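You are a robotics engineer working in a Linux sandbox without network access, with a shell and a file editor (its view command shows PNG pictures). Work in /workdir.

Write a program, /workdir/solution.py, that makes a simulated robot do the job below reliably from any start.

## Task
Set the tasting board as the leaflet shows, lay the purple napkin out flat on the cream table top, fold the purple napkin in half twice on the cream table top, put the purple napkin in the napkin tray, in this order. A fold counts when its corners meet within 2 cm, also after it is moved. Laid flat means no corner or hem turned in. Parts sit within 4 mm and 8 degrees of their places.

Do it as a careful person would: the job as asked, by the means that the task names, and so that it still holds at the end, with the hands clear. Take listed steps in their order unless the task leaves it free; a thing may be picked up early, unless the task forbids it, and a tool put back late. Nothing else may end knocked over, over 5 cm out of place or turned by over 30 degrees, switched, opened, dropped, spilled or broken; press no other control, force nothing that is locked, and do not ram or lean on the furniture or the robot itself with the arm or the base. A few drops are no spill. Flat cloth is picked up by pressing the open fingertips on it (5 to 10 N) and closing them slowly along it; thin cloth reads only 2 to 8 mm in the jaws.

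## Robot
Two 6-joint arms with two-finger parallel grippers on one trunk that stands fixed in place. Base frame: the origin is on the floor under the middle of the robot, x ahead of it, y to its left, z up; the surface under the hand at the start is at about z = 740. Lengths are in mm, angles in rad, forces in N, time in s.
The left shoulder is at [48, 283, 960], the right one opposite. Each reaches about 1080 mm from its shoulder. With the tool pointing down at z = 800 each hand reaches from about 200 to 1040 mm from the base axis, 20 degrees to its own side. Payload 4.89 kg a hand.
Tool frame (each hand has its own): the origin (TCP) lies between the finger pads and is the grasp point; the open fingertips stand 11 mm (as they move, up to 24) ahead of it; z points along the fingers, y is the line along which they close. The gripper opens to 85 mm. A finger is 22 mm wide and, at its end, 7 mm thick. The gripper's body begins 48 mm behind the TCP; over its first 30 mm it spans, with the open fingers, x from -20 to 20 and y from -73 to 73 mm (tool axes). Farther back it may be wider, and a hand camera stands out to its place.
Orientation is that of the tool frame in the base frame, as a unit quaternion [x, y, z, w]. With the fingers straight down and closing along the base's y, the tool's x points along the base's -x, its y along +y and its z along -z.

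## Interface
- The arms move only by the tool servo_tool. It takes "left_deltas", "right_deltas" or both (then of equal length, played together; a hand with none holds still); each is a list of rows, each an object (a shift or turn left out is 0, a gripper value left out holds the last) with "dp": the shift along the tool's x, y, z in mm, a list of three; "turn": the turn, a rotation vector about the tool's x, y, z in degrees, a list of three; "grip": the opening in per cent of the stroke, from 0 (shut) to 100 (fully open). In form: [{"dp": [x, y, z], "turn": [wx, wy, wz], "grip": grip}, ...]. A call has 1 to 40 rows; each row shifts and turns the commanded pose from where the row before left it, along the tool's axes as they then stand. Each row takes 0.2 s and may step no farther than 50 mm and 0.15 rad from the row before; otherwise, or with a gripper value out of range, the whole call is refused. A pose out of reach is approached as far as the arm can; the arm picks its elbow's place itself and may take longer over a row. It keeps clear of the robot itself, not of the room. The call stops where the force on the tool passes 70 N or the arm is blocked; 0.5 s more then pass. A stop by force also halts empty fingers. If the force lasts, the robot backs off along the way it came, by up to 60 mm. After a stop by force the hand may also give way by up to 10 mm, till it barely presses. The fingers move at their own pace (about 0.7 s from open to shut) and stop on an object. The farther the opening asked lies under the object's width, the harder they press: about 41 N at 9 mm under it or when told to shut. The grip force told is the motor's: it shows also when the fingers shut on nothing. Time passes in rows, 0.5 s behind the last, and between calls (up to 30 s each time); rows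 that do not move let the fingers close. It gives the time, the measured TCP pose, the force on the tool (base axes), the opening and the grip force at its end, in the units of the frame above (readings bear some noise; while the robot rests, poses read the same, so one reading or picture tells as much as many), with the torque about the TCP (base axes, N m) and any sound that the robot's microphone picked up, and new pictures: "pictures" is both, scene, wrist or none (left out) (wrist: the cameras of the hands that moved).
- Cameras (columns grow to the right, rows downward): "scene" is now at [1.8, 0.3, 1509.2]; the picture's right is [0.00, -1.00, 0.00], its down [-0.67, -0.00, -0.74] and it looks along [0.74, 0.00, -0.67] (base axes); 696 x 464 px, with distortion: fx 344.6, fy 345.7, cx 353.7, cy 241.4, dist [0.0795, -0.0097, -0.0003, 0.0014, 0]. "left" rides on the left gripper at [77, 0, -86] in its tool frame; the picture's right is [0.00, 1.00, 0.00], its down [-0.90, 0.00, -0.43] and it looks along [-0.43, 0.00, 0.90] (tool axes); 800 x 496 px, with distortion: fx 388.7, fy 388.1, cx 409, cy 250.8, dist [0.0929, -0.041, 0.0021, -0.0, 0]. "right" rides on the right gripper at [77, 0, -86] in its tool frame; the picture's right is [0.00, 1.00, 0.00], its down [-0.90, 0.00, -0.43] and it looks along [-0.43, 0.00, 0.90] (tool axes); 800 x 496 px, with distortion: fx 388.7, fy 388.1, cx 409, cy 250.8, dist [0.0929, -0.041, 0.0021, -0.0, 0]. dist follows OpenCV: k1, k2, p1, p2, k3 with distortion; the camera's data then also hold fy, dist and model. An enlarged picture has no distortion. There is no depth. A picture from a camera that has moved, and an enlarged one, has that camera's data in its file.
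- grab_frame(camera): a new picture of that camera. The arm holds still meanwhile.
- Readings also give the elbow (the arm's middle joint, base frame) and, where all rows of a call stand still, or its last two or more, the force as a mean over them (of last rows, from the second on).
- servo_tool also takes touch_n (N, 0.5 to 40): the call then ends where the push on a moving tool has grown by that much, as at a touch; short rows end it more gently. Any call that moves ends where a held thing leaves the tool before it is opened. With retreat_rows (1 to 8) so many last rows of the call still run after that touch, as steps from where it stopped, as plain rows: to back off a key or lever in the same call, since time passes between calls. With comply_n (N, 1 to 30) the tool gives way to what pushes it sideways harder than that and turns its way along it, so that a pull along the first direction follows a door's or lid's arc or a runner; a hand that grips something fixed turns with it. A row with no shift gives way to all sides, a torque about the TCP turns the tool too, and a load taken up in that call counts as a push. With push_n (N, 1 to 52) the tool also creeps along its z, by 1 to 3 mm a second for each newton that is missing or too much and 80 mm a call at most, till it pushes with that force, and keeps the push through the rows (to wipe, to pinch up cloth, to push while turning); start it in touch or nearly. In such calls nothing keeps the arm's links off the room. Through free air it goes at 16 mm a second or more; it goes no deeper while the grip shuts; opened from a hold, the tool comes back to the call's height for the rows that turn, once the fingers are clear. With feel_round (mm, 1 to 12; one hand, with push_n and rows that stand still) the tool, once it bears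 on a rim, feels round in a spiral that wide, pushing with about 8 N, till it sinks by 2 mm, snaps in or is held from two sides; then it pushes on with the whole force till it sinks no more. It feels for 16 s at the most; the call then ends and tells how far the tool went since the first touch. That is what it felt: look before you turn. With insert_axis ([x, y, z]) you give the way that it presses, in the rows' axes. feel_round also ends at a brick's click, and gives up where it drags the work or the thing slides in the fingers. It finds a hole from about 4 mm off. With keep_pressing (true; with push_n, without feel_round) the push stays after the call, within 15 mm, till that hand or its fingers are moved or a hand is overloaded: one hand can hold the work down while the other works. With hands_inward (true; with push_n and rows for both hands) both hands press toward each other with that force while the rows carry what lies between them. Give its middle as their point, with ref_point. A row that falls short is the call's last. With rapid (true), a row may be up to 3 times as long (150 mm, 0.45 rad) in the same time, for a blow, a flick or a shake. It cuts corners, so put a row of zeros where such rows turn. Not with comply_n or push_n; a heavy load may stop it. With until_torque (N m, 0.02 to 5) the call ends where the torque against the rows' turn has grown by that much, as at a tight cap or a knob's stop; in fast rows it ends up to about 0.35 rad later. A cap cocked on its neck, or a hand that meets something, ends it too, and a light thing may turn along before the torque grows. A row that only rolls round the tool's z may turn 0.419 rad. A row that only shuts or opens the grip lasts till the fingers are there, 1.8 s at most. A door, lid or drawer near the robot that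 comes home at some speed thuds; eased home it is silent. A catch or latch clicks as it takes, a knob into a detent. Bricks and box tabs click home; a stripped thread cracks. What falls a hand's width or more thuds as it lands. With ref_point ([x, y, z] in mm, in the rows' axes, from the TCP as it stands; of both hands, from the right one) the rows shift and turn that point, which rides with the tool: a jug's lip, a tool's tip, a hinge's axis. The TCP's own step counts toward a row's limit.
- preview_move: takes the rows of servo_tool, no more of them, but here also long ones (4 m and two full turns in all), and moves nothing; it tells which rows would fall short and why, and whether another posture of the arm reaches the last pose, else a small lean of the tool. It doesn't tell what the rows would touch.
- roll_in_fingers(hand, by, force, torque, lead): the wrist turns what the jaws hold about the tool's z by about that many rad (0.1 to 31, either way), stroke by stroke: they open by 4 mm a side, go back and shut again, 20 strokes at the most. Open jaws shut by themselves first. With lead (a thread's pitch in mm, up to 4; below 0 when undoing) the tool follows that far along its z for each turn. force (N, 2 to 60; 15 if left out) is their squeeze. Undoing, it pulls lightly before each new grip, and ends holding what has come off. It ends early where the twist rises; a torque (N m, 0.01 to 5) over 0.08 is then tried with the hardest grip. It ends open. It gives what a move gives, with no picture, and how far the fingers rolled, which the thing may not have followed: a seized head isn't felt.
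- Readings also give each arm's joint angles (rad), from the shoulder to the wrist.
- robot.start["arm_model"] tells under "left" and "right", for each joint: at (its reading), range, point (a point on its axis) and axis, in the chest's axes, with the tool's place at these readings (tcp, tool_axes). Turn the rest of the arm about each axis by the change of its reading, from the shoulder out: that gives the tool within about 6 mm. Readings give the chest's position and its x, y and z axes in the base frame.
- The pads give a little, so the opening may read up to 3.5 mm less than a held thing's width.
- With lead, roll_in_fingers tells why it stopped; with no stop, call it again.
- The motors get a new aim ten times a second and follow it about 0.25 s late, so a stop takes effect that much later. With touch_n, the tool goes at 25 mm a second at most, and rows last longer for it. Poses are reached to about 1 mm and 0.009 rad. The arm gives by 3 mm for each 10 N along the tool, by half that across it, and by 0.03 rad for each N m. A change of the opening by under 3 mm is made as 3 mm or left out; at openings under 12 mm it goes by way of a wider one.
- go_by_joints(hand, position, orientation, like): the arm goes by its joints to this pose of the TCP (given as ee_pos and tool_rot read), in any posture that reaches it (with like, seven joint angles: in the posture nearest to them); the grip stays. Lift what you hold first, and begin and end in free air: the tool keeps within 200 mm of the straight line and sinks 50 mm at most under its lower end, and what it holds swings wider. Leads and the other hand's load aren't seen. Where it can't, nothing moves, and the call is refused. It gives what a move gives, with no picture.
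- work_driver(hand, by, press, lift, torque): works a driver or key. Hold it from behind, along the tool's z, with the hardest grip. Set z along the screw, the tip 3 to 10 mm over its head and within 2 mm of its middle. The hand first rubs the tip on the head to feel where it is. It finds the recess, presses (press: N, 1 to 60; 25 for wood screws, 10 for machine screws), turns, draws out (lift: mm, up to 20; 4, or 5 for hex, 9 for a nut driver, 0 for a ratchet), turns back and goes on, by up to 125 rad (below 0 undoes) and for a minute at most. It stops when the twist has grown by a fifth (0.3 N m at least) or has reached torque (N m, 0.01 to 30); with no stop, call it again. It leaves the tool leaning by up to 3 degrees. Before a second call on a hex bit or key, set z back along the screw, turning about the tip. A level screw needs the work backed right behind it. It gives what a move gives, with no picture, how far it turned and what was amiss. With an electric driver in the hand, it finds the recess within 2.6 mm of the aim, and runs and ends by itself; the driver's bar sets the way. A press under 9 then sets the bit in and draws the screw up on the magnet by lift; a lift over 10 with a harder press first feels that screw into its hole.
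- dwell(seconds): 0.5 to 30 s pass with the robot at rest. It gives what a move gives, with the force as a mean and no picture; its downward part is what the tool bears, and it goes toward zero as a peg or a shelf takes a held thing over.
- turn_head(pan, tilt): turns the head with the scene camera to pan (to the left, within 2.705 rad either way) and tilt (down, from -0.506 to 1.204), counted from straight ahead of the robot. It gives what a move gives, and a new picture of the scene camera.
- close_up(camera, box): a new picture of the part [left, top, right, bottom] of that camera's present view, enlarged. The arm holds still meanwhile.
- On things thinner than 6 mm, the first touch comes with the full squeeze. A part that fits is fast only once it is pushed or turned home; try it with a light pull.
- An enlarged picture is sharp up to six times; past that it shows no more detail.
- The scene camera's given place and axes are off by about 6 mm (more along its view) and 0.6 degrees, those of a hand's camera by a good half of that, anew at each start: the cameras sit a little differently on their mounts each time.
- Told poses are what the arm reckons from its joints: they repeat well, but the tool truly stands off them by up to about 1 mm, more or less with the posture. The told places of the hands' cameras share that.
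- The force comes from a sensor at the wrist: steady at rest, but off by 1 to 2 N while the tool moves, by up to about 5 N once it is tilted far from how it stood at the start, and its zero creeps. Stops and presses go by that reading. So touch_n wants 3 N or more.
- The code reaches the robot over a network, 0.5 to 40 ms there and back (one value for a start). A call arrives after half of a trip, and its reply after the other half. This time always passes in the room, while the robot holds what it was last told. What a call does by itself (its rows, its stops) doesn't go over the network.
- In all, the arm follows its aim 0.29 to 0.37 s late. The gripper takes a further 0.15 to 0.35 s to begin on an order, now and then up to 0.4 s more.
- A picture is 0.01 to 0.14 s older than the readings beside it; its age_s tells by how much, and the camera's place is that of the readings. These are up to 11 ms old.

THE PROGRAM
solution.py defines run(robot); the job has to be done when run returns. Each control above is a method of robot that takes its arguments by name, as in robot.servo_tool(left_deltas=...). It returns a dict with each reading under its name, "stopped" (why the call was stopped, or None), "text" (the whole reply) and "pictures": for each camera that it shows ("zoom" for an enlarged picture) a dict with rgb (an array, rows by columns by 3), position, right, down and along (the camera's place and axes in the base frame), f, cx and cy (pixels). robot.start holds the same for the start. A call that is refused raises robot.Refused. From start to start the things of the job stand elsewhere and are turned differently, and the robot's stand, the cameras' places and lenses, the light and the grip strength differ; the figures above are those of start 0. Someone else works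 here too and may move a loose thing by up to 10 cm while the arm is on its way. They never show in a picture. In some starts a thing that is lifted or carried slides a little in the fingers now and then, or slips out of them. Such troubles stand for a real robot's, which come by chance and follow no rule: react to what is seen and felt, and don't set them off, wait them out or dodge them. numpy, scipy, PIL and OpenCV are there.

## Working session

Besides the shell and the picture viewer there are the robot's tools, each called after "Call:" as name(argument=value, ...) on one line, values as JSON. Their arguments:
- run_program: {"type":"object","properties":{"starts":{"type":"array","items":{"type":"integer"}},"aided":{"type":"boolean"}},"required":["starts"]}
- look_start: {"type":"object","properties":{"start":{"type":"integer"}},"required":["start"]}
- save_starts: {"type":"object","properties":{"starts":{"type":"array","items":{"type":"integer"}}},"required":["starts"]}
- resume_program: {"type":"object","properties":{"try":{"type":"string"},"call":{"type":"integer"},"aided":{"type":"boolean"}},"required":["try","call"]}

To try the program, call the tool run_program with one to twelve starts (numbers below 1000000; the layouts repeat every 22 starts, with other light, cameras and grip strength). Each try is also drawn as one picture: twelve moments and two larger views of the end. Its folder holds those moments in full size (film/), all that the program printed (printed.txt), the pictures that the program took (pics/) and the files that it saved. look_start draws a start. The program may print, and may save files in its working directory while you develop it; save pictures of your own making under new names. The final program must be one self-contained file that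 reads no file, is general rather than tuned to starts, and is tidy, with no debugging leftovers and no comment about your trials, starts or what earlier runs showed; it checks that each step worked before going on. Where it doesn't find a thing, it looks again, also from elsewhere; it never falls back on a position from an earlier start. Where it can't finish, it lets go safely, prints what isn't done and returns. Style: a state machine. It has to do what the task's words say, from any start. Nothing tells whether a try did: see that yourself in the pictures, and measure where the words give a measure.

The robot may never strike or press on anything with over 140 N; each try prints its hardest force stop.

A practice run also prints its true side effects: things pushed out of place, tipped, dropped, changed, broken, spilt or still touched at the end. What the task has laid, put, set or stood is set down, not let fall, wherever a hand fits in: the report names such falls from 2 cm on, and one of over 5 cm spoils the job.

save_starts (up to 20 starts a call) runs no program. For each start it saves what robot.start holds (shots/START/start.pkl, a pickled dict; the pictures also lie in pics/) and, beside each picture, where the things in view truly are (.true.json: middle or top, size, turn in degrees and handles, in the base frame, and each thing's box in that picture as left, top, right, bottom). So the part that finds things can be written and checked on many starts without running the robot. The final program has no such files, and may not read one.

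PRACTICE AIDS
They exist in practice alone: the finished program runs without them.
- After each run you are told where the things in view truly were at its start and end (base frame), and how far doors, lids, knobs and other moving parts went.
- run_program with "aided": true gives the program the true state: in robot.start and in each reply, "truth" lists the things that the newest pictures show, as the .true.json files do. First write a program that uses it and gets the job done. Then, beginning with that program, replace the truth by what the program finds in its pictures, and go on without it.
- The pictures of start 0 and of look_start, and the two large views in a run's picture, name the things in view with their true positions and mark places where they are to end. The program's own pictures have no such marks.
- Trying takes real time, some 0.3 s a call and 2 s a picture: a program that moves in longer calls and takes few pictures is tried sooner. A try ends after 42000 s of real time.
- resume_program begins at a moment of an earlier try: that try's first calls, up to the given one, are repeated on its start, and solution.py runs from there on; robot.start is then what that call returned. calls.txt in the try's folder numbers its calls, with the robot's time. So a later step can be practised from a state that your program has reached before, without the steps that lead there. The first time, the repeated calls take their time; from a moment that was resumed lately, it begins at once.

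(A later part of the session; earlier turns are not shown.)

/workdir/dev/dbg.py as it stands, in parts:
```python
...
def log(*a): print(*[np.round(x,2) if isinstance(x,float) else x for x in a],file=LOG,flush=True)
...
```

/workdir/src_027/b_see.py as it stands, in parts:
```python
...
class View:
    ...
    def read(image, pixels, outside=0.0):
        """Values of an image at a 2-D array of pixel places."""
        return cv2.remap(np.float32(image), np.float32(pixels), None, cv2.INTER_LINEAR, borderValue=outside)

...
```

```bash
cd /workdir; python3 - <<'E'
import re
for s,mx in ((0,5),(271,2),(47,8)):
    L=open(f'runs/027_start{s}/log.txt').read().split('\n'); n=0
    for i,l in enumerate(L):
        if l=='STATE lost' and 'FORCED' not in L[i-1]:
            n+=1
            if n>mx: break
            j=i-1
            while not L[j].startswith('STATE'): j-=1
            print('==',s,L[j])
            for x in L[max(j+1,i-9):i]: print(re.sub(r'Pose\(tip=array|lean=array|np.float64|Pinch\(.*?\)\)','',x)[:210])
E
```

```text
== 0 STATE recover_sign
 #126 t228.7 w691 r[778.0, -495.5, 769.5] F[-0.8, -2.1, 0.8] w55.0 g0 
 #127 t229.9 w695 r[777.8, -495.5, 809.4] F[-1.0, -2.1, 0.2] w55.0 g0 
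PINCH  ([ 777.9, -497.1,  745.3]), yaw=(82.67809171302629), ([ -5.7, -44.6])) ([ 775.6, -514.8,  785. ]), yaw=(82.6780917130263), ([ 5.7, 44.6]))
 #128 t231.8 w700 r[780.5, -481.1, 792.1] F[-1.0, -1.7, 1.5] w51.2 g0 
 #129 t232.7 w702 r[779.8, -479.8, 779.0] F[-1.0, -2.2, 1.6] w51.2 g0 
 #130 t233.5 w703 r[779.6, -479.8, 777.6] F[-0.9, -1.7, 1.4] w51.2 g0 
 #131 t235.9 w709 r[780.6, -480.7, 762.2] F[-1.3, -1.9, 1.8] w51.2 g0 touch_n stopped in row 7 (right hand): the force on the tool changed by as muc
 #132 t236.8 w711 r[780.5, -479.3, 763.4] F[-1.0, -2.0, 0.9] w51.2 g0 
 #133 t238.3 w716 r[781.1, -479.5, 764.7] F[-1.0, -1.9, 3.0] w0.0 g33 
== 0 STATE recover_sign
 #258 t462.4 w1300 r[813.0, -535.7, 893.6] F[0.2, 0.2, 0.3] w84.8 g0 pictures 
stray 0.88 [ 777.8 -414.1  749.3] [[0.0, 1.0, 0.0], [0.19, -0.0, 0.98], [0.98, -0.0, -0.19]]
   TRUE [779.0, -413.0, 748.0] -90.0 100 [740.0, 755.0] err [-1.2 -1.1  1.3] yaw 90 tilt 101
PINCH  ([ 794.8, -414.1,  742. ]), yaw=(-0.14343551307822244), ([-5.4,  0.1])) ([ 847. , -482. ,  738.5]), yaw=(-93.19593801359589), ([-0.3, -5.4]))
 #259 t466.1 w1308 r[797.7, -413.5, 796.3] F[0.7, 0.1, 0.3] w50.9 g0 
 #260 t466.9 w1310 r[796.6, -414.9, 782.0] F[0.8, 0.0, 0.6] w50.9 g0 
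 #261 t467.8 w1312 r[797.7, -413.6, 782.1] F[0.5, -0.2, 0.4] w50.9 g0 
 #262 t470.1 w1316 r[796.7, -414.9, 763.4] F[0.5, -0.3, 0.8] w50.9 g0 touch_n 
 #263 t472.0 w1320 r[796.6, -414.4, 764.9] F[0.0, 0.3, 4.5] w0.0 g30 
== 0 STATE set_sign
 #321 t575.1 w1585 r[848.0, -465.9, 834.7] F[0.6, 0.4, 0.6] w24.3 g0 
 #322 t577.7 w1591 r[847.1, -466.4, 785.6] F[0.4, -0.4, 0.6] w24.3 g0 touch_n 
 #323 t579.2 w1595 r[847.1, -466.4, 785.5] F[0.4, -0.2, 0.5] w4.8 g38 
 #324 t580.5 w1600 r[848.2, -466.2, 799.6] F[0.4, 0.2, -0.5] w4.8 g38 
 #325 t581.3 w1603 r[848.3, -466.2, 799.6] F[0.3, 0.4, -0.4] w4.8 g38 
 #326 t584.4 w1616 r[747.1, -552.5, 822.2] F[0.8, 0.6, 0.1] w0.0 g33 stopped in row 13 (right hand): the held thing left the tool; the comm
== 0 STATE set_sign
 #382 t693.0 w1947 r[764.0, -556.0, 834.8] F[0.3, 0.2, 0.3] w24.3 g0 
 #383 t695.7 w1953 r[764.4, -557.1, 785.1] F[0.3, 0.0, 0.8] w24.3 g0 touch_n 
 #384 t697.1 w1959 r[764.4, -557.1, 785.2] F[0.5, 0.1, 0.7] w4.8 g38 
 #385 t698.4 w1963 r[763.4, -556.2, 799.2] F[0.3, 0.2, -0.3] w4.8 g38 
 #386 t699.3 w1967 r[763.5, -556.3, 799.1] F[0.4, 0.1, -0.4] w4.8 g38 
 #387 t701.5 w1974 r[701.5, -595.1, 878.2] F[0.5, 0.3, 0.2] w0.0 g29 stopped in row 8 (right hand): the held thing left the tool; the comma
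== 0 STATE recover_sign
stray 0.54 [ 670.  -389.7  783.7] [[0.01, 1.0, 0.01], [-0.99, 0.01, -0.16], [-0.16, -0.0, 0.99]]
   TRUE [671.0, -390.0, 782.0] -90.0 8 [752.0, 812.0] err [-1.   0.3  1.7] yaw 89 tilt 9
PINCH  ([ 669.4, -389.8,  801.8]), yaw=(179.44801317771993), ([-40.5,   0.8])) ([ 847.4, -374. ,  744.6]), yaw=(92.03503445685995), ([  1.4, -40.5]))
 #618 t1095.6 w3204 r[687.0, -394.0, 888.9] F[1.8, -1.1, 1.7] w51.2 g0  right hand out of reach, approached as far as the arm can: row 28 (row 28: joint 6 at its end (1 is at the shoulder); short by 1.0 mm and 
 #619 t1096.4 w3206 r[687.2, -391.9, 882.1] F[1.9, -0.8, 2.1] w51.2 g0  right hand out of reach, approached as far as the arm can: row 1 (row 1: joint 6 at its end (1 is at the shoulder); short by 7.0 mm and 0.
 #620 t1097.3 w3208 r[687.2, -390.9, 880.0] F[2.0, -0.9, 1.9] w51.2 g0  right hand out of reach, approached as far as the arm can: row 1 (row 1: joint 6 at its end (1 is at the shoulder); short by 7.0 mm and 0.
 #621 t1099.0 w3213 r[687.3, -388.8, 870.0] F[1.6, -0.7, 2.0] w51.2 g0 touch_n  right hand out of reach, approached as far as the arm can: row 5 (row 5: joint 6 at its end (1 is at the shoulder); short by 3.0 m
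 #622 t1099.8 w3215 r[688.4, -389.0, 871.3] F[1.7, -0.8, 1.8] w51.2 g0 
 #623 t1101.3 w3220 r[688.4, -388.9, 871.5] F[1.6, -0.7, 2.0] w0.0 g32 
== 271 STATE recover_sign
 #193 t350.8 w1033 r[764.5, -440.0, 762.7] F[-0.3, -0.7, 0.1] w75.6 g0 
 #194 t352.1 w1035 r[764.5, -440.1, 802.3] F[-0.2, -0.8, -0.4] w75.6 g0 
PINCH  ([ 764.4, -425. ,  745.3]), yaw=(88.3727166776064), ([ -1.3, -45. ])) ([ 763.9, -442.8,  785. ]), yaw=(88.37271667760642), ([ 1.3, 45. ]))
 #195 t357.4 w1045 r[765.0, -406.9, 792.5] F[1.5, 2.4, 2.7] w51.7 g0 
 #196 t358.3 w1047 r[764.9, -408.8, 777.9] F[1.9, 2.1, 2.1] w51.7 g0 
 #197 t359.2 w1048 r[764.8, -407.5, 778.8] F[1.7, 1.8, 1.9] w51.7 g0 
 #198 t361.2 w1052 r[765.0, -407.9, 767.3] F[1.7, 2.7, 3.2] w51.7 g1 touch_n stopped in row 7 (right hand): the force on the tool changed by as muc
 #199 t362.1 w1054 r[764.7, -406.7, 768.0] F[1.4, 2.5, 2.5] w51.7 g0 
 #200 t363.7 w1057 r[764.5, -406.5, 769.4] F[1.2, 2.6, 4.3] w0.0 g31 
== 271 STATE recover_sign
stray 0.46 [ 671.9 -388.2  783.2] [[0.01, 1.0, -0.01], [-0.99, 0.0, -0.16], [-0.16, 0.01, 0.99]]
   TRUE [672.0, -389.0, 782.0] -90.0 8 [752.0, 812.0] err [-0.1  0.8  1.2] yaw 90 tilt 9
PINCH  ([ 671. , -388. ,  801.3]), yaw=(179.34193041893647), ([-40.3,  -0.4])) ([ 763.5, -458. ,  744.6]), yaw=(-91.62728332239361), ([ 1.1, 40.2]))
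 #403 t726.4 w2072 r[687.7, -393.9, 889.2] F[3.5, 0.8, 0.1] w51.2 g0  right hand out of reach, approached as far as the arm can: row 28 (row 28: joint 6 at its end (1 is at the shoulder); short by 1.0 mm and 0.
 #404 t727.3 w2075 r[687.5, -391.5, 882.4] F[3.6, 1.0, 0.5] w51.2 g0  right hand out of reach, approached as far as the arm can: row 1 (row 1: joint 6 at its end (1 is at the shoulder); short by 7.0 mm and 0.03
 #405 t728.2 w2077 r[687.5, -390.1, 878.8] F[3.7, 0.8, 0.6] w51.2 g0  right hand out of reach, approached as far as the arm can: row 1 (row 1: joint 6 at its end (1 is at the shoulder); short by 6.0 mm and 0.03
 #406 t729.9 w2080 r[687.8, -387.4, 868.7] F[3.4, 1.4, 0.8] w51.2 g0 touch_n  right hand out of reach, approached as far as the arm can: row 5 (row 5: joint 6 at its end (1 is at the shoulder); short by 3.0 mm 
 #407 t730.8 w2082 r[689.4, -387.3, 870.7] F[3.2, 1.2, 0.1] w51.2 g0 
 #408 t732.3 w2086 r[689.4, -387.3, 870.7] F[3.1, 1.3, -0.1] w0.0 g33 
== 47 STATE fetch_board
carry Hold(hand='right', web=0.0, tilt=30) 84.0 [1023.2 -213.6  242. ] [ 752. -480.  280.]
 #23 t38.2 w109 r[972.4, -211.9, 891.7] F[0.5, 0.2, 0.4] w85.3 g0 
 #24 t39.9 w114 r[972.4, -211.9, 891.6] F[0.3, 0.6, 0.3] w85.3 g0 pictures 
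board Fit(pose=array([1028.9, -212.4,  241.9,   -3.4]), support=(0.8646464646464647), count=np.int64(495)) [1026.7 -211.7  241.9]
 #25 t41.6 w118 r[1010.2, -201.5, 805.5] F[-0.6, 0.0, 1.3] w66.2 g0 
 #26 t43.3 w121 r[1009.7, -202.6, 779.9] F[-0.4, -0.4, 1.2] w66.2 g0 touch_n 
 #27 t44.7 w125 r[1009.7, -202.5, 779.6] F[-0.5, 0.4, 1.2] w29.5 g45 
 #28 t47.4 w133 r[1009.8, -203.1, 863.6] F[-0.6, -0.1, 0.5] w0.0 g36 stopped in row 11 (right hand): the held thing left the tool; the comm
== 47 STATE fetch_board
carry Hold(hand='right', web=0.0, tilt=20) 84.0 [1016.8 -211.9  242.6] [ 752. -480.  280.]
 #49 t84.8 w262 r[963.1, -209.2, 890.2] F[0.1, 0.4, 0.2] w85.3 g0 
 #50 t85.6 w267 r[963.1, -208.8, 890.0] F[0.3, 0.7, 0.0] w85.3 g0 pictures 
board Fit(pose=array([1022.6, -210.7,  242.4,   -3.1]), support=(0.8705636743215032), count=np.int64(479)) [1020.8 -210.1  242.4]
 #51 t87.3 w272 r[1004.5, -201.1, 805.3] F[-0.5, 0.6, 0.6] w66.2 g0 
 #52 t89.0 w276 r[1004.6, -201.8, 780.0] F[-0.1, 0.1, 0.9] w66.2 g0 touch_n 
 #53 t90.6 w282 r[1004.5, -201.7, 780.0] F[-1.1, 0.1, 2.1] w29.5 g45 
 #54 t92.2 w289 r[1004.4, -201.7, 826.0] F[-0.5, 0.3, 0.1] w0.0 g35 stopped in row 7 (right hand): the held thing left the tool; the comma
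== 47 STATE set_sign
 #267 t469.0 w1332 r[818.0, -436.8, 834.1] F[0.7, 0.6, 0.3] w23.8 g0 
 #268 t471.7 w1338 r[818.0, -436.2, 793.1] F[0.2, 0.7, 1.3] w23.8 g0 touch_n stopped in row 2 (right hand): the force on the tool changed by as muc
== 47 STATE set_sign
 #295 t519.1 w1454 r[817.7, -436.5, 832.5] F[-0.2, 0.9, 0.5] w24.1 g0 
 #296 t521.8 w1461 r[818.6, -435.8, 785.5] F[3.0, 0.1, 2.9] w23.8 g0 touch_n 
 #297 t523.2 w1466 r[818.0, -435.7, 785.0] F[0.5, 0.1, 0.2] w4.7 g42 
 #298 t524.5 w1469 r[817.9, -435.5, 798.2] F[0.9, 0.4, -0.4] w4.7 g42 
 #299 t525.9 w1475 r[817.6, -435.7, 847.0] F[0.4, -0.2, 0.0] w0.0 g36 stopped in row 5 (right hand): the held thing left the tool; the comma
== 47 STATE recover_sign
stray 0.8 [ 810.3 -390.4  760.9] [[0.01, 0.0, 1.0], [0.99, 0.12, -0.01], [-0.12, 0.99, -0.0]]
   TRUE [812.0, -390.0, 760.0] 97.0 90 [740.0, 780.0] err [-1.7 -0.4  0.9] yaw 16 tilt 90
PINCH  ([ 807.7, -390.7,  772.9]), yaw=(6.8300898932736835), ([44.4,  5.2])) ([ 655.5, -599.5,  745.2]), yaw=(-16.77122381863042), ([-42.8,  12.9]))
 #326 t572.4 w1601 r[791.8, -391.8, 819.8] F[-0.5, 1.1, 1.7] w71.3 g0 
 #327 t573.2 w1603 r[790.6, -393.1, 806.3] F[-0.1, 0.6, 2.3] w71.3 g0 
 #328 t574.0 w1606 r[790.6, -393.0, 806.3] F[-0.2, 0.8, 1.9] w71.3 g0 
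 #329 t575.3 w1610 r[791.7, -392.9, 804.1] F[-0.4, 0.0, 1.6] w71.3 g0 touch_n stopped in row 4 (right hand): the force on the tool changed by as muc
 #330 t576.1 w1612 r[789.8, -392.7, 805.2] F[0.5, 0.1, 1.5] w71.3 g0 
 #331 t577.9 w1618 r[789.5, -391.3, 810.9] F[-0.7, 3.2, 12.2] w0.0 g36 
== 47 STATE recover_sign
stray 0.81 [ 810.2 -390.3  761.2] [[-0.0, 0.02, -1.0], [-0.99, -0.12, 0.0], [-0.12, 0.99, 0.02]]
   TRUE [812.0, -390.0, 760.0] 97.0 90 [740.0, 780.0] err [-1.8 -0.3  1.2] yaw 105 tilt 89
PINCH  ([ 807.5, -390.6,  761.2]), yaw=(6.5422751567448305), ([44.5,  6.1])) ([ 644. , -596. ,  745.3]), yaw=(-16.77122381863042), ([-43.,  13.]))
 #358 t626.0 w1745 r[791.9, -392.1, 808.3] F[0.0, 0.5, 0.7] w71.3 g0 
 #359 t626.8 w1748 r[790.2, -393.1, 803.3] F[-0.3, 1.4, 21.1] w71.6 g3 
 #360 t627.6 w1751 r[791.0, -393.1, 802.7] F[-2.0, 3.0, 38.2] w72.4 g5 
 #361 t628.7 w1756 r[791.5, -393.4, 803.4] F[-0.8, 1.6, 6.7] w71.3 g1 touch_n stopped in row 3 (right hand): the force on the tool changed by as muc
 #362 t629.6 w1760 r[790.4, -393.3, 803.9] F[0.6, 0.7, 5.5] w71.3 g1 
 #363 t631.2 w1767 r[789.9, -393.7, 807.2] F[-0.4, 0.2, 11.6] w0.0 g35 
== 47 STATE recover_sign
stray 0.8 [ 810.3 -390.1  760.2] [[-0.0, 0.02, -1.0], [-0.99, -0.12, 0.0], [-0.12, 0.99, 0.02]]
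   TRUE [812.0, -390.0, 760.0] 97.0 90 [740.0, 780.0] err [-1.7 -0.1  0.2] yaw 107 tilt 89
PINCH  ([ 807.6, -390.4,  760.2]), yaw=(6.5401020535630305), ([44.5,  6.1])) ([ 644. , -596. ,  745.3]), yaw=(-16.77122381863042), ([-43.,  13.]))
 #390 t678.5 w1901 r[790.2, -391.8, 807.3] F[-0.2, 0.5, 1.6] w71.3 g0 
 #391 t679.3 w1904 r[791.9, -393.0, 802.9] F[3.2, 1.7, 22.4] w72.4 g3 
 #392 t680.3 w1909 r[792.6, -394.2, 802.1] F[7.1, -0.1, 38.4] w73.1 g4 
 #393 t681.3 w1913 r[793.6, -394.0, 801.7] F[1.7, 1.8, 5.8] w72.0 g2 touch_n stopped in row 2 (right hand): the force on the tool changed by as muc
 #394 t682.1 w1917 r[792.5, -393.7, 802.7] F[2.9, 3.2, 4.9] w71.6 g2 
 #395 t684.0 w1925 r[792.6, -394.8, 802.4] F[2.8, 0.9, 3.6] w0.0 g36 
== 47 STATE recover_sign
stray 0.81 [ 810.6 -390.5  760.1] [[-0.01, 0.01, -1.0], [-0.99, -0.12, 0.01], [-0.12, 0.99, 0.01]]
   TRUE [812.0, -390.0, 760.0] 97.0 90 [740.0, 780.0] err [-1.4 -0.5  0.1] yaw 145 tilt 90
PINCH  ([ 808. , -390.9,  772.1]), yaw=(6.66243132312899), ([44.4,  5.7])) ([ 655.5, -599.5,  745.2]), yaw=(-16.77122381863042), ([-42.9,  12.9]))
 #422 t732.1 w2070 r[792.0, -392.2, 818.5] F[-0.4, 0.3, 1.7] w71.3 g0 
 #423 t733.0 w2072 r[790.9, -393.4, 805.5] F[-0.1, 0.1, 1.4] w71.3 g0 
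 #424 t733.8 w2074 r[792.2, -392.9, 805.1] F[0.4, 0.3, 1.7] w71.3 g0 
 #425 t735.3 w2080 r[791.5, -393.1, 800.2] F[0.0, 0.3, 1.8] w71.3 g0 touch_n stopped in row 5 (right hand): the force on the tool changed by as muc
 #426 t736.1 w2084 r[790.6, -393.2, 801.3] F[0.0, 0.5, 1.8] w71.3 g0 
 #427 t737.8 w2091 r[791.1, -393.2, 803.5] F[0.9, 0.5, 6.1] w0.0 g28 
```

```bash
cd /workdir; grep -n "Sign" src/c_find.py | head; sed -n '/^Sign = /,$p' src/c_find.py; sed -n '/def clear_place/,/def take_board/p' src/f_job.py; cat src/a_head.py
```

```text
10:Sign = namedtuple("Sign", "centre axes")                    # axes: along its width, out of a face, toward its top end
151:    """The Sign, standing, lying or leaning, that covers the colour in the views best, or None."""
178:    return Sign(centres[best], turns[best].inv().as_matrix()) if met[best] > 0.3 * whole[best] else None
Sign = namedtuple("Sign", "centre axes")                    # axes: along its width, out of a face, toward its top end
FINGERTIP = {"near": 9.8, "far": -10.7, "ahead": 8.9}      # the edges that the hand camera sees, in tool axes


def cup_rim(foot):
    return raised(circle(CUP_RADIUS), foot + CUP_HEIGHT)


def cup_shape(foot=TABLE):
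    return np.vstack([raised(circle(19), foot), cup_rim(foot)])


def sign_shape(foot):
    return prism(rectangle(SIGN_SIZE), foot + 8, foot + SIGN_HEIGHT)


def mount_error(views, tool, rotation, opening):
    """How far a hand camera sits off its told place, in tool axes, from where it sees the open fingers.

    tool and rotation are the tool's place and orientation at the last view.
    """
    light = cv2.resize(np.max([view.light for view in views], 0), None, fx=3, fy=3, interpolation=cv2.INTER_CUBIC)
    _, labels = cv2.connectedComponents(cv2.morphologyEx(np.uint8(light < 0.6), cv2.MORPH_OPEN, np.ones((9, 9))))
    fingers = np.uint8(np.isin(labels, labels[-1][labels[-1] > 0]))
    rows, columns = np.nonzero(cv2.morphologyEx(fingers, cv2.MORPH_GRADIENT, np.ones((3, 3))))
    rays = rotation.inv().apply(views[-1].rays((np.c_[columns, rows] - 1) / 3))
    rays = rays[rays[:, 0] > -1.02 * rays[:, 2]]
    slopes, sums = [], []
    for side in (1, -1):
        x, y, z = rays[side * rays[:, 1] > 0].T
        if len(x) < 200:
            return None
        top, tip, flank = (np.median(v[v < np.percentile(v, 0.5) + 0.005]) for v in (-x / z, side * y / z, -side * y / x))
        slopes += [[1, 0, top], [0, side, -tip], [flank, side, 0]]
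        sums += [FINGERTIP["near"] + top * FINGERTIP["ahead"], opening / 2 - tip * FINGERTIP["ahead"],
                 opening / 2 + flank * FINGERTIP["far"]]
    place = np.linalg.lstsq(np.array(slopes), np.array(sums), rcond=None)[0]
    error = place - rotation.inv().apply(views[-1].origin - tool)
    return error if abs(np.array(slopes) @ place - sums).max() < 1.0 and length(error) < 28 else None


def find_table(views):
    """Pose of the table top, with its long side across."""
    chart = evidence(views, "cream", raised(GRID, TABLE))
    xs, ys = GRID[:, 0, 0], GRID[0, :, 1]
    front = xs[np.argmax(np.cumsum(0.3 - chart[:50, abs(ys) < 400].mean(1)))] + CELL / 2
    band = chart[(xs > front + 8) & (xs < front + 300)].mean(0)
    half = int(TABLE_SIZE[1] / 2 / CELL)
    ends = np.r_[[-1] * 4, [1] * 4, np.zeros(2 * half - 7), [1] * 4, [-1] * 4]
    return np.array([front + TABLE_SIZE[0] / 2, ys[np.correlate(band, ends, "same").argmax()], 0])


def table_chart(views, name, z, table, miss=-1):
    return evidence(views, name, raised(GRID, z), miss) * (gap(GRID, table - [18, 0, 0], TABLE_SIZE) < -8)


def fit_board(views, pose, spans=(12, 8, 4, 2, 1.5)):
    """Pose of the board near the given one. A single view may misjudge its distance, so that is left free."""
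    found = fit(views, BOARD_SHAPES, pose, spans)
    pose = found.pose
    if len(views) == 1:
        found = fit(views, BOARD_SHAPES, pose, (4, 2, 1.5), (1, 1, 1, 1))
        sight = views[0].axes[2]
        pose = found.pose[:3] - np.r_[sight[:2] / sight[2] * found.pose[3], 0]
    log('board',found,pose) #DBG
    return pose if found.support > 0.45 and found.count > 80 else None


def find_board(views, table, holder):
    chart = np.max([table_chart(views, name, BOARD_TOP - 8, table) for name in ("wood", *COLOURS)], 0)
    if holder is not None:
        chart[gap(GRID, holder, HOLDER_SIZE) < 0] *= 0.3
    score, pose = best_match(chart, BOARD_SIZE, range(0, 180, 4))
    log('boardscore',score) #DBG
    if score < 0.4:
        return None
    pose = fit(views, BOARD_SHAPES[:1], pose).pose
    return fit_board(views, max((fit(views, BOARD_SHAPES, pose + [0, 0, turn], (4, 2)) for turn in (0, 180)),
                                key=lambda found: found.support).pose, (4, 2, 1.5))


def find_tray(views, table):
    score, pose = best_match(table_chart(views, "brown", TRAY_TOP - 8, table), TRAY_SIZE, range(0, 90, 4))
    log('trayscore',score) #DBG
    return fit(views, [TRAY_SHAPE], pose).pose if score > 0.5 else None


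def fit_holder(views, pose):
    found = fit(views, [HOLDER_SHAPE], pose)
    log('holder',found) #DBG
    return found.pose if found.support > 0.35 and found.count > 30 else None


def find_holder(views, table, board):
    chart = table_chart(views, "wood", HOLDER_FLOOR, table)
    for colour in COLOURS:
        chart[table_chart(views, colour, HOLDER_FLOOR, table) > -0.5] = 0
    if board is not None:
        chart[gap(GRID, board, BOARD_SIZE) < 14] = 0
    score, pose = best_match(chart, HOLDER_SIZE, range(-180, 0, 3))
    return fit_holder(views, pose) if score > 0.4 else None


def sign_score(views, colour, pose, foot, shifts):
    """How well the views show a sign standing at the pose, for each shift along its face."""
    u = np.arange(-30, 30.1, 2)
    places = placed(np.outer(np.add.outer(shifts, u), AHEAD), pose)
    chart = evidence(views, colour, np.stack([raised(places, foot + z) for z in (22, 28, 34, 57, 58.5)]))
    weights = np.where(abs(u) < 19, 1 / 19, np.where(abs(u) > 23, -0.5 / 8, 0))
    return np.minimum(*(part.mean(0).reshape(len(shifts), -1) @ weights for part in (chart[:3], chart[3:])))


def find_sign(views, colour, holder):
    """Pose of the sign of this colour as it stands in the holder, with the height of its foot as a fourth value."""
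    shifts = np.arange(-110, 111, 2.0)
    score = sign_score(views, colour, holder, HOLDER_FLOOR, shifts)
    log('signscore',colour,score.max()) #DBG
    if score.max() < 0.1:
        return None
    pose = np.r_[placed(shifts[score.argmax()] * AHEAD, holder), holder[2]]
    pose = fit(views, [sign_shape(HOLDER_FLOOR)], pose, (4, 2, 1.5), (1, 1, 0, 0), 2).pose
    return np.r_[placed(local(pose, holder) * AHEAD, holder), holder[2], HOLDER_FLOOR]


def find_patch(views, colour, table):
    """The place on the table that shows most of this colour, or None."""
    charts = [cv2.blur(table_chart(views, colour, TABLE + z, table, 0), (9, 9)) for z in (5, 25, 45)]
    chart = np.max(charts, 0)
    log('patch',colour,chart.max()) #DBG
    return GRID.reshape(-1, 2)[chart.argmax()] if chart.max() > 0.06 else None


def sign_paint():
    """Evenly spread points on a sign, but not on its labels, and the normal at each; the origin is its middle."""
    cells = 2.5 * (np.indices((16, 2, 24)).reshape(3, -1).T - [7.5, 0.5, 11.5])
    return np.moveaxis([(cell + 1.25 * normal, normal) for normal in np.vstack([np.eye(3), -np.eye(3)])
                        for cell in cells[cells @ normal == (cells @ normal).max()]
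                        if not (normal[1] and abs(cell[0]) < 18 and 6 < cell[2] < 25)], 1, 0)


def fit_stray(views, colour, around):
    """The Sign, standing, lying or leaning, that covers the colour in the views best, or None."""
    random, (paint, normals) = np.random.default_rng(0), sign_paint()
    images = [cv2.GaussianBlur((2.0 * view.mask(colour) - 1) * (view.hidden == 0), (0, 0), 1.5) for view in views]

    def covers(centres, turns):
        """For each pose, the solid angle of its paint that meets the colour less that which does not, and the whole."""
        axes, met, whole = turns.inv().as_matrix(), 0, 0
        points = centres[:, None] + paint @ axes
        for view, image in zip(views, images):
            sight = (axes @ (view.origin - centres)[..., None])[..., 0]
            angles = np.maximum(sight @ normals.T - (paint * normals).sum(1), 0) / length(sight)[:, None] ** 3
            met, whole = met + (angles * view.read(image, view.pixels(points))).sum(1), whole + angles.sum(1)
        return met, whole

    centres = raised(around, TABLE + 35) + random.uniform(-1, 1, (300, 200, 3)) * (60, 60, 35)
    centres = centres[evidence(views, colour, centres) > 0.9]
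    if len(centres) < 10:
        return None
    centres, turns = random.choice(centres, 1500), Rotation.from_quat(random.normal(size=(1500, 4)))
    for spread in np.geomspace(7, 0.2, 30):
        parents = np.repeat(np.argsort(-covers(centres, turns)[0])[:30], 8)
        steps = spread * random.normal(size=(len(parents), 6)) * (np.arange(len(parents)) % 8 > 0)[:, None]
        steps[7::8, 4] += 30 * random.integers(1, 4, 30)
        centres, turns = centres[parents] + steps[:, :3], turns[parents] * Rotation.from_rotvec(3 * steps[:, 3:], degrees=True)
    met, whole = covers(centres, turns)
    best = met.argmax()
    log('stray',met[best]/whole[best],centres[best],turns[best].inv().as_matrix().round(2).tolist()) #DBG
    return Sign(centres[best], turns[best].inv().as_matrix()) if met[best] > 0.3 * whole[best] else None


def way_to_slot(view, slot, foot):
    """The shift that takes a sign, whose foot hovers just over the board, over the slot beside it.

    Both are seen at their ends toward the camera: the slot by the seams that continue its sides.
    """
    frame = np.r_[slot[:2], nearest(slot[2], heading(view.origin - foot))]
    us, vs = np.arange(-4, 34, 0.1), np.arange(-16, 16, 0.1)
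    patch = view.read(view.rgb, view.pixels(raised(placed(np.stack(np.meshgrid(us, vs, indexing="ij"), -1), frame), BOARD_TOP)))
    light = np.log(patch.mean(2) + 0.02)
    seams = gaussian_filter1d(light[us > 26].mean(0), 4, order=2)
    slot_v = vs[np.argmax(np.where(abs(vs) < 3.2, np.roll(seams, 35) + np.roll(seams, -35), -1))]
    steps = gaussian_filter1d(light[:, abs(vs - slot_v) < 2].mean(1), 3, order=1)
    slot_u = us[np.argmax(np.where(abs(us - SLOT_SIZE[0] / 2) < 5, steps, -1))]

    chroma = patch / patch.sum(2, keepdims=True)
    beside = abs(vs - local(foot, frame)[1])
    wood, paint = (np.median(chroma[rows][:, beside < 1.5], (0, 1)) for rows in (us > 31, us < -1))
    painted = np.clip((chroma - wood) @ unit(paint - wood) / length(paint - wood), 0, 1)
    sign_u = us[0] + 0.1 * (painted[:, beside < 1.5].mean(1) > 0.5).sum()
    end = gaussian_filter1d(painted[abs(us - sign_u + 3.5) < 2.5].mean(0), 3, order=1)
    sign_v = vs[np.argmax(np.where(beside < 2.5, np.roll(end, 25) - np.roll(end, -25), -1))]
    log('slot',slot_u,slot_v,'sign',sign_u,sign_v-local(foot,frame)[1]) #DBG
    seen = view.pixels(raised(placed((sign_u, sign_v), frame), BOARD_TOP))
    return placed((slot_u - (SLOT_SIZE[0] - SIGN_SIZE[0]) / 2, slot_v), frame) - view.points(seen, foot[2])[0, :2]


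def fit_cup(views, place, foot=TABLE, spans=(8, 4, 2, 1.5)):
    found = fit(views, [cup_rim(foot)], np.r_[place, 0], spans, (1, 1, 0, 0))
    log('cup',found) #DBG
    return found.pose[:2] if found.support > 0.3 and found.count > 10 else None


def find_cup(views, colour, table, taken=()):
    """Place of the cup of this colour, found by its rim; taken are the places of other cups."""
    chart = table_chart(views, colour, TABLE + CUP_HEIGHT, table, 0)
    for place in taken:
        chart[length(GRID - place) < 28] = 0
    radius = CELL * length(np.moveaxis(np.mgrid[-10:11, -10:11], 0, -1))
    rim, around = abs(radius - CUP_RADIUS + 2) < 3, abs(radius - CUP_RADIUS - 10) < 4
    score = cv2.filter2D(chart, -1, np.float32(rim / rim.sum() - 0.5 * around / around.sum()))
    log('cupscore',colour,score.max()) #DBG
    return fit_cup(views, GRID.reshape(-1, 2)[score.argmax()]) if score.max() > 0.15 else None


# ------------------------------------------------------------------ reading the leaflet

def find_plan(view):
    """Corners (clockwise from top left) of the leaflet's drawing of the board from above."""
    paper = cv2.morphologyEx(np.uint8(view.mask("cream")), cv2.MORPH_CLOSE, np.ones((2, 2)))
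    ink = cv2.morphologyEx(1 - paper, cv2.MORPH_OPEN, np.ones((5, 5)))
    plans = []
    for contour in cv2.findContours(ink, cv2.RETR_LIST, cv2.CHAIN_APPROX_NONE)[0]:
        x, y, width, height = cv2.boundingRect(contour)
        area, inner = cv2.contourArea(contour), np.s_[y:y + height, x:x + width]
        if (width > 40 and 2.3 < width / height < 6 and area > 0.85 * np.prod(cv2.minAreaRect(contour)[1])
                and view.mask("yellow")[inner].mean() > 0.01 and paper[inner].mean() < 0.35):
            points = contour[:, 0]
            plans.append((area, points[[np.argmax(points @ way) for way in ((-1, -1), (1, -1), (1, 1), (-1, 1))]]))
    return max(plans, key=lambda plan: plan[0])[1] if plans else None


def read_plan(view, corners):
    """The colours of the signs and of the cups, in the order of SEATS."""
    tints = [view.saturation * part for part in np.moveaxis(along(view.hue), -1, 0)]
    inks = along(np.array([np.mean(HUES[colour][:2]) for colour in COLOURS]))
    bar = np.stack(np.meshgrid(np.arange(-16, 17, 2), np.arange(-1.5, 2)), -1).reshape(-1, 2)
    ring = np.vstack([circle(radius) for radius in (21.5, 22.5, 23.5)])

    def order(patch, line, way):
        to_picture = cv2.getPerspectiveTransform(np.float32(way * rectangle(BOARD_SIZE)[[1, 0, 3, 2]]), np.float32(corners))
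        pixels = cv2.perspectiveTransform(np.float32([patch + (seat, line) for seat in SEATS]), to_picture)
        fits = np.stack([view.read(tint, pixels).mean(1) for tint in tints], 1) @ inks.T
        second, best = sorted((fits[range(len(SEATS)), choice].sum(), choice) for choice in permutations(range(len(SEATS))))[-2:]
        return best[0] - second[0], [COLOURS[i] for i in best[1]]

    way = max((1, -1), key=lambda way: order(bar, SLOT_LINE, way)[0])
    margins, orders = zip(order(bar, SLOT_LINE, way), order(ring, WELL_LINE, way))
    log("margins", margins) #DBG
    return orders if min(margins) > 0.1 else None
    def clear_place(self):
        scene = self.scene
        place, cups = self.board_place()
        if not cups:
            return self.fetch_board
        self.count("make room for the board", 10)
        colour = cups[0]
        spot = scene.free_spots(scene.cups[colour], 66, scene.blocks(colour + " cup") + [Block(place, BOARD_SIZE, 0, BOARD_TOP)])[0]
        held = self.take_cup(colour)
        if held is None:
            return self.survey
        target = held.at(spot)
        if not self.carry(target, CUP_HEIGHT - self.CUP_DIP, 45, colour + " cup"):
            return self.lost
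        self.lower(target, 22)
        self.let_go(62, 35)
        scene.cups[colour] = spot
        return self.clear_place

    def take_board(self, hold):
"""Set the tasting board, then spread, fold and stow the purple napkin.

Lengths are in mm and angles in degrees. A flat pose is (x, y, yaw) in the base frame.
"""
from collections import Counter, namedtuple
from itertools import permutations, product

import cv2
import numpy as np
from scipy.ndimage import gaussian_filter1d
from scipy.spatial.transform import Rotation

HANDS = ("left", "right")
SIDE = {"left": 1, "right": -1}
COLOURS = ("green", "blue", "yellow", "red")
AHEAD, LEFT, UP = np.array([1.0, 0.0]), np.array([0.0, 1.0]), np.array([0.0, 0.0, 1.0])

TABLE = 740.0
TABLE_SIZE = (580.0, 1340.0)
BOARD_SIZE, BOARD_TOP, SEAT_DEPTH = (300.0, 90.0), TABLE + 22, 10.0
SEATS = (-112.5, -37.5, 37.5, 112.5)      # along the board, from the left with its slots at the back
WELL_LINE, SLOT_LINE = -12.0, 33.4        # across the board
SLOT_SIZE = (42.0, 6.0)
HOLDER_SIZE, HOLDER_FLOOR = (240.0, 50.0), TABLE + 8
SIGN_SIZE, SIGN_HEIGHT = (40.0, 5.0), 60.0
CUP_RADIUS, CUP_HEIGHT = 24.0, 38.0
TRAY_SIZE, TRAY_FLOOR, TRAY_TOP = (210.0, 210.0), TABLE + 5, TABLE + 20
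NAPKIN, HALF_NAPKIN = 290.0, 145.0

STEPS = SET, SPREAD, FOLD, STOW = ("set the tasting board", "lay the napkin flat", "fold the napkin twice",
                                   "put the napkin in the tray")


class Stuck(Exception):
    """A step cannot be done."""


# ------------------------------------------------------------------ plane geometry

def length(v):
    return np.linalg.norm(v, axis=-1)


def unit(v):
    return np.asarray(v, float) / (length(v)[..., None] + 1e-9)


def heading(v):
    v = np.asarray(v, float)
    return np.degrees(np.arctan2(v[..., 1], v[..., 0]))


def along(angle):
    return np.stack([np.cos(np.radians(angle)), np.sin(np.radians(angle))], -1)


def wrap(angle, period=360):
    return (angle + period / 2) % period - period / 2


def nearest(angle, wish, period=180):
    """The equivalent of the angle that lies nearest to the wished one."""
    return wish + wrap(angle - wish, period)


def turned(points, angle):
    """Points (2-D or 3-D) turned about the vertical."""
    out = np.array(points, float)
    c, s = along(angle)
    out[..., :2] = out[..., :2] @ np.array([[c, s], [-s, c]])
    return out


def placed(points, pose):
    """Points of a thing's own frame in the base frame."""
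    out = turned(points, pose[2])
    out[..., :2] += pose[:2]
    return out


def local(points, pose):
    return turned(np.asarray(points, float)[..., :2] - pose[:2], -pose[2])


def raised(points, z):
    points = np.asarray(points, float)[..., :2]
    return np.concatenate([points, np.broadcast_to(z, points.shape[:-1])[..., None]], -1)


def rectangle(size, centre=(0, 0)):
    return np.array([[1, 1], [-1, 1], [-1, -1], [1, -1]]) * np.array(size) / 2 + centre


def circle(radius, centre=(0, 0)):
    return radius * along(np.arange(0, 360, 15)) + centre


def prism(outline, low, high):
    return np.vstack([raised(outline, low), raised(outline, high)])


def traced(outline, step):
    """Evenly spaced points along a closed outline."""
    ends = np.roll(outline, -1, 0)
    return np.vstack([np.linspace(a, b, int(length(b - a) / step) + 1, endpoint=False)
                      for a, b in zip(outline, ends)])


def gap(points, pose, size):
    """Distance of points from a rectangle; negative inside it."""
    over = np.abs(local(points, pose)) - np.array(size) / 2
    return length(np.maximum(over, 0)) + np.minimum(over.max(-1), 0)
```

```bash
cd /workdir; cat dev/ed.py; cat dev/t_raise.py; grep -h CHECK runs/02[3-6]_*/log.txt | sort | uniq -c | sort -rn | head -20; for r in 024 025 026 027; do grep -h "^END" runs/${r}_*/log.txt | tr '\n' ' '; echo; done; cat dev/mock.py | head -80
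```

```text
def sub(f,a,b,n=1):
    f='/workdir/'+f; s=open(f).read(); assert a in s,(f,a); open(f,'w').write(s.replace(a,b,n))
def between(f,a,b,new):
    f='/workdir/'+f; s=open(f).read(); i=s.index(a); j=s.index(b,i) if b else len(s); open(f,'w').write(s[:i]+new+s[j:])
"""dry run: kinematic robot, synthetic sights; python3 mock.py tail lane [ik]"""
import sys,pickle,os
sys.path.insert(0,'/workdir/dev')
import t_arm2 as A2
os.chdir('/tmp'); exec(open('/workdir/solution.py').read())
from runs import load,pic
import layouts
LANE=int(sys.argv[2]) if sys.argv[2:] else 0; IK=len(sys.argv)>3
STATE=['']; WORST={}
_log=log
def log(*a):
    if a[0]=='STATE': STATE[0]=a[1]
    _log(*a)
Q={h:np.array(A2.M[h]['at'],float) for h in HANDS}; G={}
def check(L,hands):
    w=WORST.setdefault(STATE[0],dict(wrist=999,elbow=999,limit=999,cost=0))
    for h in hands:
        R=Rotation.from_quat(L[h+'_tool_rot'])
        def f(x):
            P,r=A2.fk(h,np.insert(x,2,0)); return np.r_[P[-1]-L[h+'_ee_pos'],200*(r*R.inv()).as_rotvec()]
        r=A2.least_squares(f,np.delete(Q[h],2),max_nfev=8); Q[h]=np.insert(r.x,2,0); G[h]=A2.segs(h,A2.fk(h,Q[h])[0])
        rg=np.array(A2.M[h]['range']); m=np.degrees(np.minimum(Q[h]-rg[:,0],rg[:,1]-Q[h])); m[2]=999
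        if m.min()<w['limit']: w['limit']=round(m.min()); w['joint']=(h,int(m.argmin()))
        w['cost']=max(w['cost'],round(r.cost))
    if len(G)==2:
        for ka,a in G['left'].items():
            for kb,b in G['right'].items():
                k='elbow' if ka in('upper','elbowcap') or kb in('upper','elbowcap') else 'wrist'; w[k]=min(w[k],round(A2.dist(a,b)))
class Robot:
    class Refused(Exception): pass
    def __init__(s):
        s.start=pickle.load(open('/workdir/shots/17/start.pkl','rb')); s.L=dict(s.start); s.t=0; s.worst=-99
    def servo_tool(s,**k):
        L=s.L=dict(s.L,stopped=None,text='',pictures={}); hs=[h for h in HANDS if h+'_deltas' in k]
        for i in range(len(k[hs[0]+'_deltas'])):
            for h in hs:
                r=k[h+'_deltas'][i]
                R=Rotation.from_quat(L[h+'_tool_rot']); dp=np.array(r.get('dp',[0,0,0.])); tn=np.radians(r.get('turn',[0,0,0.]))
                assert length(dp)<=50 and length(tn)<=.15,(dp,tn)
                L[h+'_ee_pos']=np.array(L[h+'_ee_pos'])+R.apply(dp); L[h+'_tool_rot']=(R*Rotation.from_rotvec(tn)).as_quat()
                if 'grip' in r:
                    assert 0<=r['grip']<=100; L[h+'_grip_width']=max(r['grip']*.85,HOLD[0]); L[h+'_grasp_force']=30*(r['grip']*.85<HOLD[0])
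                    if abs(r['grip']*.85-41.5)<.1: L[h+'_grip_width']=47; L[h+'_grasp_force']=20
                assert 1<=len(k[h+'_deltas'])<=40
            if IK: check(L,hs if len(G)==2 else HANDS)
        s.t+=.5+.2*max(len(k.get(h+'_deltas',[])) for h in HANDS); L['time_s']=s.t
        if 'pictures' in k: L['pictures']=s.start['pictures']
        return L
    def grab_frame(s,camera): return dict(s.L,pictures=s.start['pictures'])
HOLD=[5]
T=layouts.truth(4); P=lambda n:[np.r_[t['centre'][:2],t['yaw']].astype(float) for t in T if t['name']==n and 'centre' in t]
def rectout(c,s,yaw=0): return traced(placed(rectangle(s),np.r_[c,yaw]),1)
def sights(job):
    s=job.scene; l=lambda:s.lane; y=job.strip_place
    o=traced(np.array([[830,l()+60],[680,l()+110],[640,l()],[690,l()-90],[820,l()-50.]]),1); yield o
    yield traced(np.array([[780,l()+60],[597,l()+143],[597,l()-143],[780,l()-50.]]),1)
    yield rectout((730,l()),(290,240)); yield rectout((730,l()),(290,240)); yield rectout((730,l()),(240,290))
    yield rectout((700,l()),(290,290)); yield rectout((730,l()),(290,290),2); yield rectout((697,l()),(286,290))
    yield rectout((765,l()),(145,290)); yield rectout((733,y()),(290,145),3); yield rectout((695,y()),(290,145)); yield rectout((765,y()),(145,145)); yield rectout((615,y()),(145,145))
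    yield rectout(s.tray[:2]+[30,0],(145,145),s.tray[2]); yield rectout(s.tray[:2],(145,145),s.tray[2])
IK=True; rng=np.random.default_rng(int(sys.argv[1]))
for i in range(20):
    T=layouts.truth(int(rng.integers(20)))
    if not (P("napkin tray") and P("sign holder")): continue
    r=Robot(); Q.update({h:np.array(A2.M[h]['at'],float) for h in HANDS}); job=Job(r); s=job.scene
    tb=[t for t in T if 'table' in t['name'] and 'centre' in t]
    s.tray=P('napkin tray')[0]; s.holder=P('sign holder')[0]; s.table=np.array([860,tb[0]['centre'][1] if tb else 0,0.]); s.board=np.array([642,s.table[1]-500,-90.])
    nap=[t for t in T if t['name']=='purple napkin'][0]; s.heap=rectout(nap.get('centre',nap.get('top',[780,0]))[:2],(190,190))
    cups=[t for t in T if 'cup' in t['name'] and 'centre' in t]; s.cups={c:np.array(t['centre'][:2],float) for c,t in zip(COLOURS,cups)}
    k=int(rng.integers(4)); s.set_signs={SEATS[j]:COLOURS[j] for j in range(k)}; s.signs={c:np.r_[placed((60*j-90,0),s.holder),s.holder[2],748] for j,c in enumerate(COLOURS) if j>k}
    job.orders=[COLOURS,COLOURS]
    tilt=[90,90,90,68,112,35,180,90][i%8]; roll=[0,0,0,0,0,0,0,30][i%8]
    R=Rotation.from_euler('z',rng.uniform(0,360),degrees=True)*Rotation.from_euler('x',tilt,degrees=True)*Rotation.from_euler('z',roll,degrees=True)
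    ax=R.inv().as_matrix()
    while True:
        xy=s.holder[:2]+(s.seat(SEATS[k],SLOT_LINE)[:2]-s.holder[:2])*rng.uniform(.1,1)+rng.normal(size=2)*30
        on=gap(xy,s.board,BOARD_SIZE)<-10
        if min(gap(xy,b.pose,b.size)-b.radius for b in s.blocks(*['board']*bool(on)))>28: break
    c=np.r_[xy,TABLE+22*on+abs(ax[:,2])@[20,2.5,30]]; sign=Sign(c,ax); s.strays={COLOURS[k]:xy}; s.see_stray=lambda c:sign
    job.arms.park(*HANDS); STATE[0]=str(i); sh=job.shift_sign; out=[]
    def shift(a,b,w,n): HOLD[0]=w; out.append((I(a.tip),round(a.yaw),I(a.lean),'->',I(b.tip),round(b.yaw),I(b.lean),w)); return sh(a,b,w,n)
    job.shift_sign=shift; t=time.time()
    try: st=job.recover_sign().__name__
    except Stuck as e: st=str(e)
    print(tilt,roll,bool(on),st,WORST.get(str(i)),round(time.time()-t,1)); [print('     ',*o) for o in out]
     20 CHECK [[1.0, 1.0, 1.0, 1.0], [1.0, 1.0, 1.0, 1.0]]
END 1590.75 END 2374.18 END 2495.03 END 3369.76 END 2963.61 END 2337.29 END 2395.97 END 2314.05 END 2615.96 END 1919.4 END 2674.17 END 2952.18 

END 3204.06 END 2937.9 END 6146.21 END 3764.25 END 4345.31 END 3433.88 END 3631.62 END 2997.95 END 3547.72 END 3194.05 END 3039.56 END 3666.99 
END 6119.16 END 4186.03 END 4268.57 END 3934.77 END 5695.17 END 4066.9 END 3470.41 END 4694.05 END 4299.32 END 4626.25 END 4486.94 END 4097.65 
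"""dry run: kinematic robot, synthetic sights; python3 mock.py tail lane [ik]"""
import sys,pickle,os
sys.path.insert(0,'/workdir/dev')
import t_arm2 as A2
os.chdir('/tmp'); exec(open('/workdir/solution.py').read())
from runs import load,pic
import layouts
LANE=int(sys.argv[2]) if sys.argv[2:] else 0; IK=len(sys.argv)>3
STATE=['']; WORST={}
_log=log
def log(*a):
    if a[0]=='STATE': STATE[0]=a[1]
    _log(*a)
Q={h:np.array(A2.M[h]['at'],float) for h in HANDS}; G={}
def check(L,hands):
    w=WORST.setdefault(STATE[0],dict(wrist=999,elbow=999,limit=999,cost=0))
    for h in hands:
        R=Rotation.from_quat(L[h+'_tool_rot'])
        def f(x):
            P,r=A2.fk(h,np.insert(x,2,0)); return np.r_[P[-1]-L[h+'_ee_pos'],200*(r*R.inv()).as_rotvec()]
        r=A2.least_squares(f,np.delete(Q[h],2),max_nfev=8); Q[h]=np.insert(r.x,2,0); G[h]=A2.segs(h,A2.fk(h,Q[h])[0])
        rg=np.array(A2.M[h]['range']); m=np.degrees(np.minimum(Q[h]-rg[:,0],rg[:,1]-Q[h])); m[2]=999
        if m.min()<w['limit']: w['limit']=round(m.min()); w['joint']=(h,int(m.argmin()))
        w['cost']=max(w['cost'],round(r.cost))
    if len(G)==2:
        for ka,a in G['left'].items():
            for kb,b in G['right'].items():
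                k='elbow' if ka in('upper','elbowcap') or kb in('upper','elbowcap') else 'wrist'; w[k]=min(w[k],round(A2.dist(a,b)))
class Robot:
    class Refused(Exception): pass
    def __init__(s):
        s.start=pickle.load(open('/workdir/shots/17/start.pkl','rb')); s.L=dict(s.start); s.t=0; s.worst=-99
    def servo_tool(s,**k):
        L=s.L=dict(s.L,stopped=None,text='',pictures={}); hs=[h for h in HANDS if h+'_deltas' in k]
        for i in range(len(k[hs[0]+'_deltas'])):
            for h in hs:
                r=k[h+'_deltas'][i]
                R=Rotation.from_quat(L[h+'_tool_rot']); dp=np.array(r.get('dp',[0,0,0.])); tn=np.radians(r.get('turn',[0,0,0.]))
                assert length(dp)<=50 and length(tn)<=.15,(dp,tn)
                L[h+'_ee_pos']=np.array(L[h+'_ee_pos'])+R.apply(dp); L[h+'_tool_rot']=(R*Rotation.from_rotvec(tn)).as_quat()
                if 'grip' in r:
                    assert 0<=r['grip']<=100; L[h+'_grip_width']=max(r['grip']*.85,HOLD[0]); L[h+'_grasp_force']=30*(r['grip']*.85<HOLD[0])
                    if abs(r['grip']*.85-41.5)<.1: L[h+'_grip_width']=47; L[h+'_grasp_force']=20
                assert 1<=len(k[h+'_deltas'])<=40
            if IK: check(L,hs if len(G)==2 else HANDS)
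        s.t+=.5+.2*max(len(k.get(h+'_deltas',[])) for h in HANDS); L['time_s']=s.t
        if 'pictures' in k: L['pictures']=s.start['pictures']
        return L
    def grab_frame(s,camera): return dict(s.L,pictures=s.start['pictures'])
HOLD=[5]
T=layouts.truth(4); P=lambda n:[np.r_[t['centre'][:2],t['yaw']].astype(float) for t in T if t['name']==n and 'centre' in t]
def rectout(c,s,yaw=0): return traced(placed(rectangle(s),np.r_[c,yaw]),1)
def sights(job):
    s=job.scene; l=lambda:s.lane; y=job.strip_place
    o=traced(np.array([[830,l()+60],[680,l()+110],[640,l()],[690,l()-90],[820,l()-50.]]),1); yield o
    yield traced(np.array([[780,l()+60],[597,l()+143],[597,l()-143],[780,l()-50.]]),1)
    yield rectout((730,l()),(290,240)); yield rectout((730,l()),(290,240)); yield rectout((730,l()),(240,290))
    yield rectout((700,l()),(290,290)); yield rectout((730,l()),(290,290),2); yield rectout((697,l()),(286,290))
    yield rectout((765,l()),(145,290)); yield rectout((733,y()),(290,145),3); yield rectout((695,y()),(290,145)); yield rectout((765,y()),(145,145)); yield rectout((715,y()),(145,145)); yield rectout((618,y()),(145,145))
    yield rectout(s.tray[:2]+[30,0],(145,145),s.tray[2]); yield rectout(s.tray[:2],(145,145),s.tray[2])
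def debug_start(job,state):
    s=job.scene; s.table=np.array([860,-100,0.]); s.tray=P('napkin tray')[0]; s.holder=P('sign holder')[0]; s.board=np.array([642,-600,-90.]); s.heap=rectout((780,-30),(150,150))
    s.cups={c:np.array([700.+60*i,-330]) for i,c in enumerate(COLOURS)}; s.signs={c:np.r_[placed((60*i-90,0),s.holder),s.holder[2],748] for i,c in enumerate(COLOURS)}
    job.orders=[COLOURS,COLOURS]; g=sights(job)
    for n in 'see_board see_sign see_cup see_tray survey'.split(): setattr(s,n,lambda *a:True)
    s.missing_parts=lambda:([],[]); globals()['way_to_slot']=lambda *a:np.array([8.,8])
    def sh(h): HOLD[0]=16; return True
    def sf(): s.front=570.; HOLD[0]=2; s.lane=LANE
    d=iter([20,15,0,0,0,0,0,0]); s.see_drag=lambda *a:next(d)
    s.see_holder=sh; s.see_front=sf; s.see_napkin=lambda *a:(job.arms.park('right'),job.arms.travel({'left':hand_pose((655,s.lane),1100)},940,grip=85),next(g))[2]
    return job.make_room if IK else job.next_on_board
def debug_hands(t): pass
r=Robot(); run(r); print(r.t); LOG.close(); os.system("grep -v '^ #' /tmp/log.txt | cut -c1-150 | uniq | tail -%s"%(sys.argv[1] if sys.argv[1:] else 50))
for k,v in WORST.items(): print(LANE,k,v)
```

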